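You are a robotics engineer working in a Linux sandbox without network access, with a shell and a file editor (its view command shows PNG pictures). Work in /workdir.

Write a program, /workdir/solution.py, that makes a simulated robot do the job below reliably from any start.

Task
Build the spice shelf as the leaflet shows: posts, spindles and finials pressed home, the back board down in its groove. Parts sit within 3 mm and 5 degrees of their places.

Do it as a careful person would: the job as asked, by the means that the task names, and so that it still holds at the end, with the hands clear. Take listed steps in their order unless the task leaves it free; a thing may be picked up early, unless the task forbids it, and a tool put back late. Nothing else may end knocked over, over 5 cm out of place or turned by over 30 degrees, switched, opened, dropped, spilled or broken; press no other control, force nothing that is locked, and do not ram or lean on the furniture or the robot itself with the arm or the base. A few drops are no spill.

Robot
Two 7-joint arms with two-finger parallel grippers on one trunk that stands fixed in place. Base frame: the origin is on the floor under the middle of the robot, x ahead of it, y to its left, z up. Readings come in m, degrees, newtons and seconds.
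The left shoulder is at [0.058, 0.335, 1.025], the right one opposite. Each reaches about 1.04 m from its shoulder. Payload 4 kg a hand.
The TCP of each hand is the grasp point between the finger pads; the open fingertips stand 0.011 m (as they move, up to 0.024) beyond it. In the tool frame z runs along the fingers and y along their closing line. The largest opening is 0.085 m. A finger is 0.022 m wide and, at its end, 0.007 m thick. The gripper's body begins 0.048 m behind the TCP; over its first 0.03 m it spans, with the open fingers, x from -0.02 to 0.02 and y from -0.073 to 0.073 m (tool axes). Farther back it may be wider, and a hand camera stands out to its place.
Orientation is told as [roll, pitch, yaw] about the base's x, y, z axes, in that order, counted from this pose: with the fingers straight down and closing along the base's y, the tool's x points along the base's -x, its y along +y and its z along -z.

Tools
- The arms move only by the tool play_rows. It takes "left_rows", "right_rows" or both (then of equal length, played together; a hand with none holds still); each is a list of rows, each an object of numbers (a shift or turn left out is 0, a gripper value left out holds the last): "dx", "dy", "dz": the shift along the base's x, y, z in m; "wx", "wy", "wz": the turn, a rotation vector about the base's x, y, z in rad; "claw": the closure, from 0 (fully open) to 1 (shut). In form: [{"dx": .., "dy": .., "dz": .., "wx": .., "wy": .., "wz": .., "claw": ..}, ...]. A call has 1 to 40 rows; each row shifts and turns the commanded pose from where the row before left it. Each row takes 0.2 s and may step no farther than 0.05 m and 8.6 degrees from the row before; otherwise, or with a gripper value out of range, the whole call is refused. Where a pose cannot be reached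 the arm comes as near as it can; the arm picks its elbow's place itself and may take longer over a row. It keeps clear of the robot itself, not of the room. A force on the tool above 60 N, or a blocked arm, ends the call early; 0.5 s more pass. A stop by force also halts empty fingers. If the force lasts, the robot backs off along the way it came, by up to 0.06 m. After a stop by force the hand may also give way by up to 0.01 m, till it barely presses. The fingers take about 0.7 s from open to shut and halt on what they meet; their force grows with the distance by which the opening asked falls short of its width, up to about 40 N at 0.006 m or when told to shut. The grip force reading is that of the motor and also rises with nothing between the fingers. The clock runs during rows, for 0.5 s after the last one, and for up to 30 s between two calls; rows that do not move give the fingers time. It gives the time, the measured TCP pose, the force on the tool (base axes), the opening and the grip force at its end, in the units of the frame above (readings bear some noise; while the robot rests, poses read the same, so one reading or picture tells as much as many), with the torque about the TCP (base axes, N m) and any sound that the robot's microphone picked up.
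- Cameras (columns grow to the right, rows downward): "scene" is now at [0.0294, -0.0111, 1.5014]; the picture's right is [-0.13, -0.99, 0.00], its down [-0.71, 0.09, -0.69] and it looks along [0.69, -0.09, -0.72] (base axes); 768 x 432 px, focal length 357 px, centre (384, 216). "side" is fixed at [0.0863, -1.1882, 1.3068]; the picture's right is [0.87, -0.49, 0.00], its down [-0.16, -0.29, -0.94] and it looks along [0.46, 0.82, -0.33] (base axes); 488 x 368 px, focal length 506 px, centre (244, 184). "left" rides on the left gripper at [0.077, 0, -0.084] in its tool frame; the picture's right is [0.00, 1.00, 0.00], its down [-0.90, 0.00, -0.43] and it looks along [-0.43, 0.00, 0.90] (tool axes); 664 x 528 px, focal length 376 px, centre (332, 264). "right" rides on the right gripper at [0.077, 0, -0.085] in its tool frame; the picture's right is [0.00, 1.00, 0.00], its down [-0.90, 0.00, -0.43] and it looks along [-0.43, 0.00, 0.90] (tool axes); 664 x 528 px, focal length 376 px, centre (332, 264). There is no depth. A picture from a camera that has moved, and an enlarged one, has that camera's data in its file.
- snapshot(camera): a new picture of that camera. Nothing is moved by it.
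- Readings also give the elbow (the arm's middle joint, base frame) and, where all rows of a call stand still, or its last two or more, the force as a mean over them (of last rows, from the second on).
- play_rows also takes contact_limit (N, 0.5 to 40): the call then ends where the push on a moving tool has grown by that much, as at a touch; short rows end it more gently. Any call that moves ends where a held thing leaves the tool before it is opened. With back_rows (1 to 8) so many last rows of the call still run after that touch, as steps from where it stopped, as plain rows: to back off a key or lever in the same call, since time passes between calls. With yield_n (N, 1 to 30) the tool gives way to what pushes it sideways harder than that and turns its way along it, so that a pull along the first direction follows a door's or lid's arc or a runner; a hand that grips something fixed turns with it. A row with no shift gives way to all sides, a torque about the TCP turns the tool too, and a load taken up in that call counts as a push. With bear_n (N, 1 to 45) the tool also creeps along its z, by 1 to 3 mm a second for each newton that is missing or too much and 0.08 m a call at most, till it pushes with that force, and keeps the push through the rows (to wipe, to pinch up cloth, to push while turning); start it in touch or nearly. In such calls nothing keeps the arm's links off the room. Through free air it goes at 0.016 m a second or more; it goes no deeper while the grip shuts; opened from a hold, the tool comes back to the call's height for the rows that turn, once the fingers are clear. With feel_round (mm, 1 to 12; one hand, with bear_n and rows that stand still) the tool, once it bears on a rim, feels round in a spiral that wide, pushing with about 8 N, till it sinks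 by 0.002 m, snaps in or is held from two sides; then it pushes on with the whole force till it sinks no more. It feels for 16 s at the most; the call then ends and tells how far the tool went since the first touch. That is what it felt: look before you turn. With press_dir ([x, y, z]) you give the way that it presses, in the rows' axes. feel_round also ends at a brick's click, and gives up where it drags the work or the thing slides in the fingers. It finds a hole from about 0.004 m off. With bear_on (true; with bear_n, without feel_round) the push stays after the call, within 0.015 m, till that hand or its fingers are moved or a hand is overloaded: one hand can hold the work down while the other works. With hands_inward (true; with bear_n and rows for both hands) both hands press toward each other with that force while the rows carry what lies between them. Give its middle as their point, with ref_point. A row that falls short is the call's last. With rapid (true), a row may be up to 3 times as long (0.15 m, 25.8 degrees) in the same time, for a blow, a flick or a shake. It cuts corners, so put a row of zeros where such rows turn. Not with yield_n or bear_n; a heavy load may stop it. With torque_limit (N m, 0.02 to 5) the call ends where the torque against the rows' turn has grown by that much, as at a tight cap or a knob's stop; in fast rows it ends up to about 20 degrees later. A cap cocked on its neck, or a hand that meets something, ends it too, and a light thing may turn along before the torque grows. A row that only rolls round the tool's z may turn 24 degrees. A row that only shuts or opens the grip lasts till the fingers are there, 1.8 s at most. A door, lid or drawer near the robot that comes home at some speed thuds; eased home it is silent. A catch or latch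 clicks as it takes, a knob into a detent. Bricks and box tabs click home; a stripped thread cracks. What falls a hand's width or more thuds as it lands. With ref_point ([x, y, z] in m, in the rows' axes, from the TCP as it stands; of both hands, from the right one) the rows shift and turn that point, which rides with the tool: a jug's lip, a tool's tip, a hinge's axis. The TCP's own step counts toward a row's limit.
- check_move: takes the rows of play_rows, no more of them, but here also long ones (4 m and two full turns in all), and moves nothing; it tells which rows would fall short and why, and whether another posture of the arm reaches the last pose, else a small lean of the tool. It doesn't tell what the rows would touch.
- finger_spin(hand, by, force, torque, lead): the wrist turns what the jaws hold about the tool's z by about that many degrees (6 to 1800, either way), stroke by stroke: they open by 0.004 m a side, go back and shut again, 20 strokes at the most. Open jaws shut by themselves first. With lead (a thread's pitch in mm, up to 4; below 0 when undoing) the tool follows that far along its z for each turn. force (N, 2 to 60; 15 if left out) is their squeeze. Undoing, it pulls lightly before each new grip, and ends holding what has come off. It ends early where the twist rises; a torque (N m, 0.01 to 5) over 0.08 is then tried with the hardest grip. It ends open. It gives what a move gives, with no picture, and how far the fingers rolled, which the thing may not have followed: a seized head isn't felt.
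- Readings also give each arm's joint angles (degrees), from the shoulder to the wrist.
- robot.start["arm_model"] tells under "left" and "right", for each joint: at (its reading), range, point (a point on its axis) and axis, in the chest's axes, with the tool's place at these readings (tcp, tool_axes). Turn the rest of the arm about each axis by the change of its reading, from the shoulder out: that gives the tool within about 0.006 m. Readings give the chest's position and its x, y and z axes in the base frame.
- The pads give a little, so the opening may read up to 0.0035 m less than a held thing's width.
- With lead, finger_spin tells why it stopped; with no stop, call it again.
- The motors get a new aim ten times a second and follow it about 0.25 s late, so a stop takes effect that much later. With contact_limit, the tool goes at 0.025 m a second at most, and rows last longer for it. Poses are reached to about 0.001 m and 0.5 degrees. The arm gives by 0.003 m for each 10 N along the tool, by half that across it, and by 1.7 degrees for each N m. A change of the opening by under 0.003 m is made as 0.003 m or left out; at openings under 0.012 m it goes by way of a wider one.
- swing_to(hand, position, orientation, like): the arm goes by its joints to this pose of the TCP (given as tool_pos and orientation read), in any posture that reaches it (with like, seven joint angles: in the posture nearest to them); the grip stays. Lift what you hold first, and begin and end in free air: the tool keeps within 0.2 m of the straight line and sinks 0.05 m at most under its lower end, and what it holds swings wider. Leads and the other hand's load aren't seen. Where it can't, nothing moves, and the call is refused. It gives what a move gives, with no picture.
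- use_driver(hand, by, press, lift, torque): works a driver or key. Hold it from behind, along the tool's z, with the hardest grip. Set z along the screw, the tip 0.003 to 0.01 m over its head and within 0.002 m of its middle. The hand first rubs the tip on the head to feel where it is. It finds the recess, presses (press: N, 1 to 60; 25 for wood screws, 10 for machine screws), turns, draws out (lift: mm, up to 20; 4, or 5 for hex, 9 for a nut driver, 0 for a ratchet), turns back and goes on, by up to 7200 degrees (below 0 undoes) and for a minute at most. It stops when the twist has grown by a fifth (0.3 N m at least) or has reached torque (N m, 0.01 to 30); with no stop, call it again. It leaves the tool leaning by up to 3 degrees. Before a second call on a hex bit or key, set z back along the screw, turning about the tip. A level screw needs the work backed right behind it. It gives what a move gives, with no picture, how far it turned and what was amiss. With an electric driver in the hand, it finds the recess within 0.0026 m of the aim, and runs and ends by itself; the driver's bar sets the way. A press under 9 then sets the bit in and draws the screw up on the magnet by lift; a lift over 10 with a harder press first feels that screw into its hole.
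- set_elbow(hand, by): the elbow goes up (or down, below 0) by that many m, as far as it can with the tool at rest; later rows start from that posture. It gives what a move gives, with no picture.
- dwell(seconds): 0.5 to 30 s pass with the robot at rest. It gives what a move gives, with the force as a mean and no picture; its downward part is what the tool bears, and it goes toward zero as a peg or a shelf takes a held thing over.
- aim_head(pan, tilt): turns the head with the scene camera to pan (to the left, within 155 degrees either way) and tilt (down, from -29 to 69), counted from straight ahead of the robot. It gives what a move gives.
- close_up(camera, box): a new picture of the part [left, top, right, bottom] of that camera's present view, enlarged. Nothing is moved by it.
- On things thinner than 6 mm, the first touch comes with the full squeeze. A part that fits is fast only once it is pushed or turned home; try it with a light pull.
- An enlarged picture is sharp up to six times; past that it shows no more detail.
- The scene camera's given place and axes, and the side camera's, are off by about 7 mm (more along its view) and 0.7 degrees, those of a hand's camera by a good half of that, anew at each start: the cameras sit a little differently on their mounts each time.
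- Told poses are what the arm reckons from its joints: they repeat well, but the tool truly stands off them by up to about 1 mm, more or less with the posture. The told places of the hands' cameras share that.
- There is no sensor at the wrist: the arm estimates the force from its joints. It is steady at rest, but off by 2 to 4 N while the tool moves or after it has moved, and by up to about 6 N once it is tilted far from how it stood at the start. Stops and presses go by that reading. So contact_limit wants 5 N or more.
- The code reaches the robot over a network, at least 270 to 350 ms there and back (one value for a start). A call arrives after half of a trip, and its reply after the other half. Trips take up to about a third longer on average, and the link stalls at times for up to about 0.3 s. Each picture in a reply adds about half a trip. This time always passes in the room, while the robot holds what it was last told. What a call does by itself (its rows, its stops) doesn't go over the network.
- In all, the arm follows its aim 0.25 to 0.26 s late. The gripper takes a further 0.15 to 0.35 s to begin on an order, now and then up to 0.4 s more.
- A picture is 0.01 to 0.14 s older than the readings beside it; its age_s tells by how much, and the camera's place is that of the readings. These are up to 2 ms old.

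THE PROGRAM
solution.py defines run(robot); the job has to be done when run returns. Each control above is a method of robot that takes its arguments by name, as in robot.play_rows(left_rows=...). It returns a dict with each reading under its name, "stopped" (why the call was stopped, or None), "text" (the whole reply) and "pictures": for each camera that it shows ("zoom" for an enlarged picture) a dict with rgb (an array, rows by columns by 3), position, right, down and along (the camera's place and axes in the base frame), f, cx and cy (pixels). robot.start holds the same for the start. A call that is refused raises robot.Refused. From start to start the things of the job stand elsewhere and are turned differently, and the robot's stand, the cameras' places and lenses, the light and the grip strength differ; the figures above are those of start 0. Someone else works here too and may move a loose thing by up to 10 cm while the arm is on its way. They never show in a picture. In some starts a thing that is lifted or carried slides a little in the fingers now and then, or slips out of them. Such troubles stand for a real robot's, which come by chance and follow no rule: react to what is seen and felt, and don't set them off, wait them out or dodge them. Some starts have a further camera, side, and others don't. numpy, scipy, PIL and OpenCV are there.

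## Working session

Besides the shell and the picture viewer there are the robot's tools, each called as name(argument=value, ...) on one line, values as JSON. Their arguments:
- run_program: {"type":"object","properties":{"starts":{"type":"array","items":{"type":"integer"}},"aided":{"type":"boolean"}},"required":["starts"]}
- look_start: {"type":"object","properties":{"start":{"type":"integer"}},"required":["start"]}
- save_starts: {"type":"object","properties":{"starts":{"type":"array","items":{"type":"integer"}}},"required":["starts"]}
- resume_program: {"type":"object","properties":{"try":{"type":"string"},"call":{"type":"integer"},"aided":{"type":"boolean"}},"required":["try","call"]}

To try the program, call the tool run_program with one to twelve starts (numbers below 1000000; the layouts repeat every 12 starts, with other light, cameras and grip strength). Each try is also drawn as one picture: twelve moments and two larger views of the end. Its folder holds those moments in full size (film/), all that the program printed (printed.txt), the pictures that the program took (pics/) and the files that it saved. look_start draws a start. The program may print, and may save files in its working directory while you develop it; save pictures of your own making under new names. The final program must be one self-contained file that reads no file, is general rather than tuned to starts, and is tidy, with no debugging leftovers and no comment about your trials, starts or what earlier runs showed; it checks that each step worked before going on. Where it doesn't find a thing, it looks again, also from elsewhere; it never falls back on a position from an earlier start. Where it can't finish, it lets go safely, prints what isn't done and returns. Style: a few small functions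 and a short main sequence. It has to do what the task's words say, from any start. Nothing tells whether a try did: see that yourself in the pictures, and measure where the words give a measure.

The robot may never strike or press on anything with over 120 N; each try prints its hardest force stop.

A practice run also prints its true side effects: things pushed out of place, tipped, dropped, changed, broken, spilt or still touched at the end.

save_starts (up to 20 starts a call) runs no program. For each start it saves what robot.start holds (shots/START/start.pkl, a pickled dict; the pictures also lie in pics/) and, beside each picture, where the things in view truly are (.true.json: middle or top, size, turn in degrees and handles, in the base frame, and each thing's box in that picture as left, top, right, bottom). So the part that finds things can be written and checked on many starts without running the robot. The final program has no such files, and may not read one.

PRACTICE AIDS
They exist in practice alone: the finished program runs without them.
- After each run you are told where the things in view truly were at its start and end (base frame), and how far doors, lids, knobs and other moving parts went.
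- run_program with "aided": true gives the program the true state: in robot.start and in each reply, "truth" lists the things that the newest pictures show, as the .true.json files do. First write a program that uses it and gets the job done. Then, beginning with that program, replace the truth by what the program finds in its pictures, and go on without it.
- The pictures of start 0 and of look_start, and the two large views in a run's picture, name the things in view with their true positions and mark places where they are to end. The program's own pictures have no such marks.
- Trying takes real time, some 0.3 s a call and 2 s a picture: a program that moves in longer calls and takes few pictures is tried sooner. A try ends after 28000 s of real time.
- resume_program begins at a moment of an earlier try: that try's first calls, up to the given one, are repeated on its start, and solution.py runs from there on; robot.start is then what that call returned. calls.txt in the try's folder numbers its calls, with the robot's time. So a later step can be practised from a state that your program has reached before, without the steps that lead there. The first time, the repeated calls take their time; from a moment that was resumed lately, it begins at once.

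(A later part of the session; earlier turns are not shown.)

```bash
cd /workdir; cat build.sh; wc -l src/*
```

```text
#!/bin/bash
cd /workdir; cat src/[a-z]_*.py src/dev.py "$@" > solution.py; python3 -m py_compile solution.py
  165 src/a_base.py
  115 src/b_kit.py
  327 src/c_parts.py
  286 src/d_arm.py
   38 src/dev.py
  163 src/e_plan.py
  237 src/f_bench.py
  313 src/g_steps.py
   37 src/h_main.py
 1681 total
```

```bash
cd /workdir; cat src/a_base.py src/b_kit.py
```

```text
"""Builds the spice shelf of the leaflet: posts, spindles, rail, finials and back board.

Everything is reckoned in the kit's frame: the origin is the middle of the shelf board's top,
x points from the rail toward the back board, y along the shelf to the left and z up (metres).
"""
import contextlib
import itertools

import cv2
import numpy as np
from scipy.ndimage import gaussian_filter1d
from scipy.optimize import least_squares, minimize
from scipy.spatial.transform import Rotation

X, Y, Z = np.eye(3)


class Unfinished(Exception):
    """A step can't be done."""


class Dropped(Exception):
    """The part has left the fingers."""


# ---------------------------------------------------------------- the kit's dimensions

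SHELF_HEIGHT, TRAY, TABLE = 0.77, -0.018, -0.030
HOLE_Y = np.array([-0.162, -0.12, -0.08, -0.04, 0.0, 0.04, 0.08, 0.12, 0.162])
HOLES = np.array([[-0.038, y, 0.0] for y in HOLE_Y])
HOLE_RADII = np.where(abs(HOLE_Y) > 0.15, 0.005, 0.0032)
SHOULDER, RAIL_THICKNESS, GROOVE_DEPTH = 0.045, 0.012, 0.01
RAIL_HOLES = HOLES * Y + RAIL_THICKNESS * Z
RAIL_RADII = np.where(abs(HOLE_Y) > 0.15, 0.0045, 0.0036)
RAIL_REST, RAIL_HOME = np.array([-0.11, 0, -0.006]), np.array([-0.038, 0, SHOULDER])
BOARD_REST, BOARD_HOME = np.array([0.11, 0, TRAY]), np.array([0.0375, 0, -GROOVE_DEPTH])
SPINDLE_RESTS = np.array([(-0.04, y, -0.006) for y in (0.232, 0.278, 0.324, 0.37)]
                         + [(0.035, y, -0.006) for y in (0.255, 0.301, 0.347)])
# Boxes as x from, x to, y from, y to, top. First those that a part can lie on: the shelf, the tray, the
# table, the holders, the cleats and the blocks. Then the pegs and the room for the leaflet.
FLOORS = np.array(
    [(-0.055, 0.055, -0.18, 0.18, 0), (-0.145, 0.145, -0.42, 0.42, TRAY), (-1, 1, -1, 1, TABLE),
     (0.02, 0.05, -0.36, -0.24, -0.006), (-0.055, -0.025, 0.21, 0.392, -0.006), (0.02, 0.05, 0.233, 0.369, -0.006),
     (-0.02, 0.02, -0.194, 0.194, -0.006)]
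    + [(-0.068, 0.068, y - 0.023, y + 0.023, -0.006) for y in (-0.127, 0.127)]
    + [(-0.132, -0.088, y - 0.008, y + 0.008, -0.006) for y in (-0.06, 0.06)]
    + [(0.088, 0.132, y - 0.012, y + 0.012, 0.002) for y in (-0.12, 0.12)])
FIXTURES = np.r_[FLOORS, [(-0.045, -0.039, y - 0.003, y + 0.003, -0.009) for y in (-0.27, -0.33)],
                 [(x, 0.5, -0.33, 0.33, top) for x, top in ((0.165, 0.03), (0.185, 0.09), (0.21, 0.25))]]


# ---------------------------------------------------------------- geometry

def unit(v):
    return v / np.linalg.norm(v, axis=-1, keepdims=True)


def turn(rotvec):
    return Rotation.from_rotvec(rotvec).as_matrix()


def rotvec(R):
    return Rotation.from_matrix(R).as_rotvec()


def frame(R=np.eye(3), p=(0, 0, 0)):
    T = np.eye(4)
    T[:3, :3], T[:3, 3] = R, p
    return T


def inverse(T):
    return frame(T[:3, :3].T, -T[:3, :3].T @ T[:3, 3])


def apply(T, points):
    return np.asarray(points) @ T[:3, :3].T + T[:3, 3]


def shifted(T, by):
    return frame(T[:3, :3], T[:3, 3] + by)


def withdrawn(tool, distance):
    """The tool's pose drawn upward, in the plane between its fingers."""
    return shifted(tool, distance * unit(Z - tool[2, 1] * tool[:3, 1]))


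def pivoted(T, rotation, point):
    return frame(turn(rotation), point) @ shifted(T, -point)


def heading(degrees):
    return np.array([np.cos(np.radians(degrees)), np.sin(np.radians(degrees)), 0.0])


def azimuth_of(v):
    return np.degrees(np.arctan2(v[1], v[0]))


def leaning(azimuth, tilt, roll=0.0):
    """Tool axes with the fingers leaning toward azimuth; at roll 0 the camera is on top."""
    a, t, r = np.radians([azimuth, tilt, roll])
    return turn(a * Z) @ turn(-t * Y) @ np.diag([1.0, -1, -1]) @ turn(r * Z)


def corners(x0, x1, y0, y1, z0, z1):
    return np.array(list(itertools.product((x0, x1), (y0, y1), (z0, z1))))


def floor_under(points, floors=FLOORS):
    x0, x1, y0, y1, top = np.transpose(floors)
    x, y = points[..., :1], points[..., 1:2]
    return np.where((x0 < x) & (x < x1) & (y0 < y) & (y < y1), top, TABLE).max(-1)


OAK = np.array([corners(*box[:4] + 0.0015 * np.array([-1, 1, -1, 1]), TRAY, box[4]) for box in FLOORS if box[4] > TRAY])
PLAIN_OAK = np.array([corners(*box[:4] + 0.003 * np.array([1, -1, 1, -1]), box[4], box[4])
                      for box in np.r_[[(-0.055, 0.032, -0.18, 0.18, 0)], FLOORS[3:6]]])


class View:
    """A picture with its camera's pose (right, down, along, position)."""

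    def __init__(self, picture, correct=lambda T: T):
        axes = np.stack([picture["right"], picture["down"], picture["along"]], 1)
        self.told = frame(Rotation.from_matrix(axes).as_matrix(), picture["position"])
        self.pose = correct(self.told)
        self.f, self.centre = picture["f"], np.array([picture["cx"], picture["cy"]])
        self.rgb = np.asarray(picture["rgb"], np.float32)
        self.size = np.array(self.rgb.shape[1::-1])

    @property
    def eye(self):
        return self.pose[:3, 3]

    def project(self, points, pose=None):
        q = apply(inverse(self.pose if pose is None else pose), points)
        return self.centre + self.f * q[..., :2] / np.maximum(q[..., 2:], 1e-3)

    def shows(self, points, border=3):
        uv = self.project(points)
        return ((uv > border) & (uv < self.size - border)).all(-1)

    def spot(self, pixel, height):
        """The point at a height that a pixel shows."""
        ray = self.pose[:3, :3] @ np.r_[(pixel - self.centre) / self.f, 1]
        return self.eye + ray * (height - self.eye[2]) / ray[2]

    def sample(self, uv, image=None):
        uv = np.asarray(uv, np.float32) - 0.5
        return cv2.remap(self.rgb if image is None else image, uv[..., 0], uv[..., 1],
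                         cv2.INTER_LINEAR, borderMode=cv2.BORDER_REPLICATE)


def grid(low, high, z, step):
    xs, ys = (np.arange(a, b, step) for a, b in zip(low, high))
    return np.stack(np.broadcast_arrays(xs[:, None], ys[None], z), -1)


def tints(rgb):
    """Brightness, redness and yellowness on a log scale: light and colour cast only shift them."""
    r, g, b = np.moveaxis(np.log(rgb + 6.0), -1, 0)
    return np.stack([(r + g) / 2, r - g, g - b], -1).astype(np.float32)


# ---------------------------------------------------------------- finding the kit

def kit_template(points):
    """Redness and yellowness of the kit at points of its plane, seen from the robot's side."""
    x, y = points[..., 0], abs(points[..., 1])
    tint = np.zeros(x.shape + (2,), np.float32)
    tint[(abs(x + 0.015) < 0.143) & (y < 0.412)] = 0.21, 0.29
    tint[(abs(x + 0.007) < 0.062) & (y < 0.18)] = 0.31, 0.23
    tint[(abs(x + 0.11) < 0.014) & (y < 0.176)] = 0.31, 0.23
    tint[(x > 0.095) & (x < 0.19 - 1.2 * y ** 2) & (y < 0.17)] = -0.05, 0.33
    return tint


def match_kit(view, height):
    """The kit's pose that fits a head picture (base frame) best, and how well it fits."""
    step, best = 0.005, (-1.0, None)
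    floor = grid((-0.4, -1.4), (1.5, 1.4), height, step)
    seen = view.sample(view.project(floor), tints(view.rgb))[..., 1:].copy()
    seen[~view.shows(floor)] = 0
    around = grid((-0.52, -0.52), (0.52, 0.52), 0, step)
    for yaw in np.radians(np.arange(-90, 91, 3)):
        points = around @ turn(yaw * Z)
        mask = ((abs(points[..., 0]) < 0.2) & (abs(points[..., 1]) < 0.47)).astype(np.float32)
        model = kit_template(points)
        model = (model - model[mask > 0].mean(0)) * mask[..., None]
        sums = [cv2.matchTemplate(c, mask, cv2.TM_CCORR)
                for c in (seen[..., 0], seen[..., 1], (seen ** 2).sum(-1))]
        spread = sums[2] - (sums[0] ** 2 + sums[1] ** 2) / mask.sum()
        score = cv2.matchTemplate(seen, model, cv2.TM_CCORR) / np.sqrt(
            (model ** 2).sum() * np.maximum(spread, 0.005 * mask.sum()))
        i, j = np.unravel_index(score.argmax(), score.shape)
        if score[i, j] > best[0]:
            best = score[i, j], frame(turn(yaw * Z), floor[i, j] + (0.52, 0.52, 0))
    return best


def find_kit(robot):
    """The kit's rough pose in the base frame; the head looks round for it if need be."""
    picture = robot.start["pictures"]["scene"]
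    for pan in (0, 40, -40, 0):
        score, kit = match_kit(View(picture), SHELF_HEIGHT)
        print('kit', round(score, 2), kit[:3, 3]) #dev
        if score > 0.5:
            return kit
        robot.aim_head(pan=pan, tilt=45)
        picture = robot.snapshot(camera="scene")["pictures"]["scene"]
    raise Unfinished("the kit can't be found")


def find_rim(view, centre, radius, search):
    """The middle of the dark round hole nearest to centre, in its plane; None if it is hidden."""
    step = radius / 12
    points = centre + grid(*np.outer([-1, 1], [search + 1.6 * radius] * 2), 0, step)
    if not view.shows(centre, border=12):
        return None
    red = np.ascontiguousarray(view.rgb[..., 0])
    apart = np.hypot(*np.mgrid[-18:19, -18:19]) / 12
    inner, outer = (apart < 1) & (apart > 0.4), (apart > 1) & (apart < 1.5)
    kernel = (outer / outer.sum() - inner / inner.sum()).astype(np.float32)
    contrast = cv2.matchTemplate(np.log(view.sample(view.project(points), red) + 8), kernel, cv2.TM_CCORR)
    i, j = np.unravel_index(contrast.argmax(), contrast.shape)
    if contrast[i, j] < 0.2:
        return None
    centre = points[i + 18, j + 18]
    rays = np.array([heading(a) for a in range(0, 360, 8)])
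    basis = np.c_[rays[:, :2], np.ones(len(rays))]
    radii = radius + np.linspace(-0.0013, 0.0013, 53)
    for _ in range(2):
        lines = view.sample(view.project(centre + rays[:, None] * radii[:, None]), red)
        rise = np.maximum(gaussian_filter1d(lines, 2, order=1), 0) ** 4 + 1e-9
        edge = rise @ radii / rise.sum(1)
        fit = least_squares(lambda c: basis @ c - edge * 1e3, [0, 0, radius * 1e3], loss="cauchy", f_scale=0.1)
        centre = centre + np.r_[fit.x[:2], 0] / 1e3
    round_enough = np.percentile(abs(fit.fun), 80) < 0.2 and abs(fit.x[2] / 1e3 - radius) < 0.0007
    return centre if round_enough else None


def find_holes(view, holes, radii, search):
    """Those of the holes that a picture shows, and their pixels."""
    rims = [find_rim(view, hole, radius, search) for hole, radius in zip(holes, radii)]
    seen = [i for i, rim in enumerate(rims) if rim is not None]
    return holes[seen], view.project(np.reshape([rims[i] for i in seen], (-1, 3)))


def fit_holes(view, holes, pixels, slack):
    """The motion that lays holes onto their pixels; slack is its likely shift and turn about their middle."""
    def motion(v):
        return frame(turn(v[3:]), holes.mean(0) + v[:3]) @ frame(p=-holes.mean(0))

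    def misses(v):
        return np.r_[(view.project(apply(motion(v * slack), holes)) - pixels).ravel() / 0.4, v]

    return motion(least_squares(misses, np.zeros(6), loss="soft_l1").x * slack)


def dark_spots(view):
    """How much each pixel looks like the middle of a small hole."""
    red, radius = np.log(view.rgb[..., 0] + 8), view.f * 0.003 / view.eye[2]
    spots = cv2.GaussianBlur(red, (0, 0), 1.6 * radius) - cv2.GaussianBlur(red, (0, 0), 0.7 * radius)
    return np.clip(spots, 0, 0.25)


def match_holes(views, holes, low, high, most_yaw):
    """The turn, and the shift within bounds, that lay a pattern of holes onto those in hand pictures."""
    maps = [cv2.dilate(dark_spots(view), np.ones((5, 5), np.uint8)) for view in views]
    best, yaws = (-1.0, None), np.radians(np.arange(-most_yaw, most_yaw + 0.1, 0.5))
    for yaw, height in itertools.product(yaws, np.arange(low[2], high[2], 0.005)):
        shifts = grid(low[:2], high[:2], height, 0.002).reshape(-1, 1, 3)
        points = holes @ turn(yaw * Z).T + shifts
        score = sum(view.sample(view.project(points), spots) * view.shows(points)
                    for view, spots in zip(views, maps)).sum(1)
        if score.max() > best[0]:
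            best = score.max(), frame(turn(yaw * Z), shifts[score.argmax(), 0])
    return best[1]
```

```bash
cd /workdir; cat src/c_parts.py
```

```text
# ---------------------------------------------------------------- the turned parts

class Kind:
    """A part's shape in its own frame. solids: convex pieces, by their corners; boxes: they take it
    in; core: balls that fill it; tint: its brightness, redness and yellowness (least, most) over those of the tray."""

    def __init__(self, name, solids, boxes, tint=()):
        self.name, self.solids, self.boxes, self.tint = name, np.array(solids), np.array(boxes), np.array(tint)
        self.length, self.centre = np.ptp(self.solids, axis=(0, 1)).max(), self.solids[..., 2].mean()
        self.points = np.array([point for box in self.boxes.reshape(-1, 3, 2) for point in itertools.product(
            *(np.linspace(low, high, 2 + int((high - low) / 0.016)) for low, high in box))])
        self.core = np.pad(self.points, ((0, 0), (0, 1)))

    def middle(self, pose):
        return apply(pose, Z * self.centre)


class Turned(Kind):
    """profile: (height, radius) in mm from the lower end; pin: how far that end goes into its
    hole; grips: heights at which it may be held; sockets: places where it can stand."""

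    def __init__(self, name, count, profile, pin, grips, sockets, tint):
        height, radius = np.array(profile).T / 1e3
        rings = radius[:, None, None] * [heading(a) for a in range(0, 360, 15)] + height[:, None, None] * Z
        r, thin, top = radius.max(), radius[-2 if pin else -1], height[-1]
        super().__init__(name, np.concatenate([rings[:-1], rings[1:]], 1),
                         [(-r, r, -r, r, pin, min(pin + SHOULDER, top)), (-thin, thin, -thin, thin, 0, top)], tint)
        along = np.linspace(0, top, 200)
        self.centre = np.average(along, weights=np.interp(along, height, radius) ** 2)
        self.count, self.pin, self.grips, self.sockets, self.radius = count, pin, grips, sockets, r
        along = np.arange(0.003, top - 0.002, 0.001)
        self.stations = along - self.centre
        self.radii = np.where((along > pin) & (along < pin + SHOULDER), r, thin)
        self.core = np.c_[np.outer(along, Z), np.interp(along, height, radius)]

    def standing(self, point):
        return frame(p=point - self.pin * Z)

    def laid(self, middle, axis):
        axis, across = unit(axis), unit(np.cross(Z, axis) + 1e-9 * Y)
        return frame(np.stack([np.cross(across, axis), across, axis], 1), middle - axis * self.centre)

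    def lying(self, point, azimuth):
        """Its pose with its middle over a point, bridging whatever is under it."""
        least = floor_under(point + self.stations[:, None] * heading(azimuth)) + self.radii
        behind, ahead = np.ix_(self.stations < 0, self.stations > 0)
        slope = (least[ahead] - least[behind]) / (self.stations[ahead] - self.stations[behind])
        height = least[behind] - slope * self.stations[behind]
        return self.laid(np.r_[point[:2], height.max()], heading(azimuth) + slope.flat[height.argmax()] * Z)

    def plainest(self, pose):
        """The pose in which it simply lies or stands in a socket, if that is all but the same as a measured one."""
        ends = np.outer([0, self.length], Z)
        plain = [self.lying(self.middle(pose), azimuth_of(pose[:3, 2])), *map(self.standing, self.sockets)]
        return next((T for T in plain if abs(apply(T, ends) - apply(pose, ends)).max() < 0.0035), pose)


POST = Turned(
    "post", 2, pin=0.009, grips=(0.04, 0.046, 0.032, 0.024, 0.052, 0.013), sockets=HOLES[[8, 0]],
    profile=[(0, 3.3), (1.8, 4.75), (9, 4.75), (9, 10), (17, 10), (20, 8), (31.5, 9.8), (43, 8), (46, 10),
             (54, 10), (54, 4), (73, 4), (76, 2.3)],
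    tint=[(-9, 9), (0.08, 0.6), (-0.25, 0.3)])
SPINDLE = Turned(
    "spindle", 7, pin=0.009, grips=(0.03, 0.025, 0.052, 0.011), sockets=np.r_[SPINDLE_RESTS, HOLES],
    profile=[(0, 1.7), (2, 3), (9, 3), (9, 6.5), (13, 6.5), (15, 4.6), (19, 6), (25, 6.8), (34, 5.9),
             (45.5, 4.4), (49.5, 6.5), (54, 6.5), (54, 3), (60.5, 3), (63, 1.6)],
    tint=[(-0.8, 9), (-0.18, 0.0), (-0.23, -0.025)])
FINIAL = Turned(
    "finial", 2, pin=0.0, grips=(0.0125,), sockets=POST.sockets + (SHOULDER + RAIL_THICKNESS) * Z,
    profile=[(0, 8), (3, 8), (4, 7.2), (8.5, 9.3), (12.5, 10), (17.5, 8.7), (22, 5)],
    tint=[(-9, 9), (-0.2, 0.4), (0.3, 3.0)])
SPINDLE_ROW = Kind("spindles", [solid for hole in HOLES[1:-1] for solid in apply(SPINDLE.standing(hole), SPINDLE.solids)],
                   SPINDLE.boxes, SPINDLE.tint)
RAIL_BOX = (-0.01, 0.01, -0.176, 0.176, 0, RAIL_THICKNESS)
RAIL = Kind("rail", [corners(*RAIL_BOX)], [RAIL_BOX], POST.tint)
BOARD = Kind("back board", [[(x, 0.165 * y, z) for x in (-0.004, 0.004) for y in np.linspace(-1, 1, 13)
                             for z in (0, 0.066 + 0.022 * np.cos(y * np.pi / 2))]],
             [(-0.004, 0.004, -y, y, 0, top) for y, top in ((0.165, 0.074), (0.125, 0.083), (0.07, 0.088))],
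             [(-9, 9), (-0.45, -0.15), (-0.17, 0.25)])


class Part:
    def __init__(self, kind, pose):
        self.kind, self.pose, self.built = kind, pose, False

    @property
    def middle(self):
        return self.kind.middle(self.pose)

    @property
    def level(self):
        """True if it stands upright or lies flat."""
        return self.pose[2, 2] > 0.999 or abs(self.pose[2, 2]) < 0.001


def resting(kind, pose):
    """A pose raised or lowered till the part touches what is under it."""
    points = apply(pose, kind.points)
    return shifted(pose, (floor_under(points) - points[:, 2]).max() * Z)


def covered(view, solids):
    """The pixels that some convex solids cover: the window round them, and a mask of it."""
    uv = view.project(solids)
    low = np.clip(uv.min((0, 1)) - 12, 0, view.size - 2).astype(int)
    high = np.clip(uv.max((0, 1)) + 12, low + 2, view.size).astype(int)
    fine = np.zeros(4 * (high - low)[::-1], np.uint8)
    for points in np.clip(4 * (uv - low), -3e4, 3e4).astype(np.int32):
        cv2.fillConvexPoly(fine, cv2.convexHull(points), 255)
    mask = cv2.resize(fine, tuple((high - low).tolist()), interpolation=cv2.INTER_AREA)
    return np.s_[low[1]:high[1], low[0]:high[0]], mask / np.float32(255)


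def region(view, solids):
    whole = np.zeros(view.rgb.shape[:2], bool)
    window, mask = covered(view, solids)
    whole[window] = mask > 0
    return whole


def slopes(image, blur):
    """Each pixel's squared slope, and the cosine and sine of twice its direction times that."""
    image = cv2.GaussianBlur(image.astype(np.float32), (0, 0), blur)
    gx, gy = (np.atleast_3d(cv2.Sobel(image, -1, *order, scale=1 / 8)) for order in ((1, 0), (0, 1)))
    xx, yy, xy = ((a * b).sum(-1) for a, b in ((gx, gx), (gy, gy), (gx, gy)))
    return xx + yy, np.stack([xx - yy, 2 * xy], -1)


class Evidence:
    """What a picture says for and against a part at a pose: by its colour and by its outline.
    A post has the colour of the shelf and the holders; on those it shows as a rough patch."""

    def __init__(self, view, kind):
        self.view, self.kind = view, kind
        tint = tints(cv2.GaussianBlur(view.rgb, (0, 0), 1.0)) - view.tray_tint
        inside = np.minimum(tint - kind.tint[:, 0], kind.tint[:, 1] - tint).min(-1)
        self.votes = np.clip(inside / 0.04, -1, 1).astype(np.float32)
        if kind is FINIAL:
            self.votes = cv2.morphologyEx(self.votes, cv2.MORPH_CLOSE, np.ones((int(view.f / 75) | 1,) * 2))
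        weights, blur = ((0.5, 3, 3), 1.6) if kind is SPINDLE else ((1, 2, 1), 1.2)
        power, directions = slopes(tints(view.rgb) * weights, blur)
        if kind is POST:
            rough = cv2.morphologyEx(np.sqrt(power), cv2.MORPH_CLOSE, np.ones((int(0.0045 * view.f / view.eye[2]) | 1,) * 2))
            most = np.where(region(view, PLAIN_OAK) & ~view.hidden, np.clip(rough / 0.012 - 2, -1, 1), ~region(view, OAK))
            self.votes = np.minimum(self.votes, most)
        if kind is RAIL:
            self.votes = np.minimum(self.votes, ~region(view, OAK))
        self.votes[view.hidden & ((self.votes < 0) | (kind is SPINDLE))] = 0
        self.edges = directions / (cv2.dilate(power, np.ones((5, 5))) + 0.015 ** 2)[..., None]

    def outline(self, pose):
        return covered(self.view, apply(pose, self.kind.solids))

    def terms(self, pose):
        """The sum of the colour votes and the length of outline that lies on edges; the most of both."""
        window, mask = self.outline(pose)
        power, directions = slopes(mask, 1.2)
        length = np.sqrt(power)
        along = (directions * self.edges[window]).sum(-1) / (length + 1e-3)
        return np.array([[(self.votes[window] * mask).sum(), along.sum()], [mask.sum(), length.sum()]])

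    def score(self, pose):
        middle = self.kind.middle(pose)
        weight = 0.012 * self.view.f / np.linalg.norm(middle - self.view.eye)
        return self.terms(pose)[0] @ (1, weight)

    def quality(self, pose):
        found, most = self.terms(pose)
        return found / (most + 1)

    def accepts(self, pose):
        colour, edge = self.quality(pose)
        print('      q', self.kind.name, mm(self.kind.middle(pose)), pose[:3, 2].round(2), round(colour, 2), round(edge, 2)) #dev
        return min(colour, edge) > 0.28 and colour + 3 * edge > 1.4 and self.view.shows(self.kind.middle(pose), border=15)

    def blank(self, part):
        """Takes a part that is accounted for out of the picture; one of another colour may hide what is sought."""
        window, mask = covered(self.view, apply(part.pose, part.kind.solids))
        hidden = cv2.dilate(mask, np.ones((5, 5))) > 0
        if part.kind is self.kind or (part.kind, self.kind) == (RAIL, POST):
            self.votes[window][hidden], self.edges[window][hidden] = 0, 0
        self.votes[window][hidden] = self.votes[window][hidden].clip(0)

    def likeness(self, azimuth):
        """For each pixel, roughly how well a part fits that lies there and points this way."""
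        middle = self.view.spot(self.view.centre, 0)
        window, mask = self.outline(self.kind.laid(middle, heading(azimuth)))
        power, directions = slopes(mask, 1.2)
        length = np.sqrt(power)
        kernel = np.dstack([mask / mask.sum(), 3 * directions / (length[..., None] + 1e-3) / length.sum()])
        anchor = (self.view.centre - (window[1].start, window[0].start)).astype(int).tolist()
        return sum(cv2.filter2D(image, -1, kernel[..., i].copy(), anchor=anchor, borderType=cv2.BORDER_CONSTANT)
                   for i, image in enumerate([self.votes, *cv2.split(self.edges)]))

    def ridge(self, points):
        """How much each point stands out as the middle of something of the part's colour and thickness."""
        radius = self.view.f * self.kind.radius / self.view.eye[2]
        ridges = cv2.GaussianBlur(self.votes, (0, 0), 0.4 * radius) - cv2.GaussianBlur(self.votes, (0, 0), 2 * radius)
        return self.view.sample(self.view.project(points), ridges)

    def refine(self, pose):
        """Slides and turns a part on the level till it fits best."""
        def nudged(v):
            return shifted(pivoted(pose, v[2] * Z, self.kind.middle(pose)), v * (1, 1, 0))

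        return nudged(climb(lambda v: self.score(nudged(v)), np.zeros(3), [0.002, 0.002, 0.003 / self.kind.length]))


def climb(score, start, steps):
    for size in (1, 0.3):
        simplex = start + size * np.r_[np.zeros((1, len(steps))), np.diag(steps)]
        start = minimize(lambda v: -score(v), start, method="Nelder-Mead",
                         options={"initial_simplex": simplex, "maxfev": 15 * len(steps)}).x
    return start


def settled(view, kind, pixel, azimuth):
    """The pose of a lying part whose middle a pixel shows."""
    height = kind.radius
    for _ in range(3):
        pose = kind.lying(view.spot(pixel, height), azimuth)
        height = kind.middle(pose)[2]
    return pose


def fitted(evidence, pose):
    """Fits a part to the picture from a pose; one that lies is laid anew on what is under it."""
    view, kind, pose = evidence.view, evidence.kind, evidence.refine(pose)
    if pose[2, 2] > 0.9:
        return pose
    return evidence.refine(settled(view, kind, view.project(kind.middle(pose)), azimuth_of(pose[:3, 2])))


def mean_quality(evidences, pose):
    return np.mean([evidence.quality(pose) for evidence in evidences], 0)


def triangulate(evidences, point, span, hints=()):
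    """The pose of a part that lies or leans anyhow near a point, from pictures taken from several sides; hints
    are parts as one picture has shown them. A guess is the part's middle and a third of its length along its axis."""
    kind, chance = evidences[0].kind, np.random.default_rng(0)

    def score(guess):
        return sum(evidence.score(kind.laid(guess[:3], guess[3:])) for evidence in evidences)

    def ranked(guesses):
        guesses[:, 3:] = unit(guesses[:, 3:]) * kind.length / 3
        points = guesses[:, None, :3] + (kind.core[::5, 2:3] - kind.centre) * unit(guesses[:, None, 3:])
        ridges = np.array([evidence.ridge(points) for evidence in evidences])
        return guesses[np.argsort(-(ridges.min(0) + ridges.mean(0)) @ kind.core[::5, 3])]

    middles = point * (1, 1, 0) + chance.uniform((-span, -span, TABLE), (span, span, 0.04), (30000, 3))
    guesses, peaks = ranked(np.c_[middles, chance.normal(size=middles.shape)])[:1000], []
    while len(guesses) and len(peaks) < 3:
        near = np.linalg.norm(guesses[:, :3] - guesses[0, :3], axis=1) < 0.03
        group, guesses = guesses[near], guesses[~near]
        for spread in (0.006, 0.003, 0.0015):
            group = ranked(chance.choice(group[:20], 1000) + chance.normal(0, spread, (1000, 6)))
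        peaks.append(climb(score, group[0], [0.002] * 6))
    peaks += [climb(score, np.r_[hint.middle, hint.pose[:3, 2] * kind.length / 3], [0.002] * 6) for hint in hints]
    best = max(peaks, key=lambda guess: mean_quality(evidences, kind.laid(guess[:3], guess[3:])) @ (1, 3))
    ends = [climb(score, climb(score, np.r_[best[:3], way * best[3:]], [0.002] * 6), [0.001] * 6) for way in (1, -1)]
    global MARGIN; MARGIN = abs(score(ends[0]) - score(ends[1])) / abs(score(ends[0])) #dev
    best = max(ends, key=lambda guess: score(guess) * (1 + 0.03 * (unit(guess[3:])[2] > 0.85)))
    return kind.plainest(kind.laid(best[:3], best[3:]))


def fallen_rail(evidences):
    """The rail's pose from pictures taken from several sides. It is sought by its holes, and by its outline
    as it would be on its narrow side; flat is taken for what is all but flat."""
    def score(pose):
        return sum(evidence.score(pose) for evidence in evidences)

    def fit(seed):
        def nudged(v):
            return shifted(pivoted(seed, v[2:], RAIL.middle(seed)), (v[0], 0, v[1]))

        return nudged(climb(lambda v: score(nudged(v)), np.zeros(5), [0.002, 0.002, 0.01, 0.2, 0.01]))

    views = [evidence.view for evidence in evidences]
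    row = match_holes(views, HOLES * Y, (-0.22, -0.02, -0.02), (0.08, 0.02, 0.075), 6)
    seeds = [row @ frame(turn(roll * Y)) @ frame(p=-RAIL_THICKNESS * Z) for roll in (-0.7, 0, 0.7)]
    upended = [resting(RAIL, frame(turn(yaw * Z) @ turn(np.pi / 2 * Y), x * X))
               for x in np.arange(-0.2, -0.05, 0.003) for yaw in (-0.04, 0, 0.04)]
    fits = list(map(fit, seeds + [max(upended, key=score)]))
    global DBG; DBG = np.r_[np.array([score(f) for f in fits]) / max(map(score, fits)), np.mean([e.quality(max(fits, key=score)) for e in evidences], 0)] #dev
    pose = max(fits, key=score)
    flat = resting(RAIL, frame(turn(rotvec(pose[:3, :3]) * Z), RAIL.middle(pose)))
    return flat if pose[2, 2] > 0.98 and abs(pose[2, 3] - flat[2, 3]) < 0.003 else pose


def locate_rail(view, pose):
    """Slides and turns the rail till its holes lie on those in a picture."""
    holes, pixels = find_holes(view, apply(pose, RAIL_HOLES), RAIL_RADII, 0.012)
    print('   rail holes', len(holes), mm(pose[:3, 3])) #dev
    return fit_holes(view, holes, pixels, [0.01, 0.01, 0, 0, 0, 0.03]) @ pose if len(holes) > 1 else pose


def detect(evidence):
    """All the parts of a kind that a picture from above shows."""
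    view, kind, found = evidence.view, evidence.kind, []

    def consider(seeds):
        pose = max((fitted(evidence, seed) for seed in seeds), key=evidence.score)
        if evidence.accepts(pose):
            found.append(Part(kind, pose))
            evidence.blank(found[-1])

    for socket in kind.sockets[view.shows(kind.sockets)]:
        if evidence.quality(kind.standing(socket)) @ (1, 3) > 0.7:
            consider([kind.standing(socket)])
    azimuths = np.arange(0, 360, 10 if kind.pin else 45)
    maps = np.array([evidence.likeness(azimuth) for azimuth in azimuths])
    likely = maps.max(0)
    for _ in range(10):
        row, column = np.unravel_index(likely.argmax(), likely.shape)
        if likely[row, column] < 0.7:
            break
        pixel, azimuth = np.array([column, row]) + 0.5, azimuths[maps[:, row, column].argmax()]
        print('      peak', kind.name, pixel, likely[row, column].round(2)) #dev
        cv2.circle(likely, (int(column), int(row)), int(2.5 * view.f * kind.radius / view.eye[2]), 0, -1)
        seeds = [settled(view, kind, pixel, azimuth + spin) for spin in range(0, 360, 180 if kind.pin else 90)]
        middle = kind.middle(seeds[0])
        if -0.3 < middle[0] < (0.16 if abs(middle[1]) < 0.33 else 0.3) and abs(middle[1]) < 0.56:
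            consider(seeds + ([] if kind.pin else [kind.standing(middle - kind.radius * Z)]))
    return found
```

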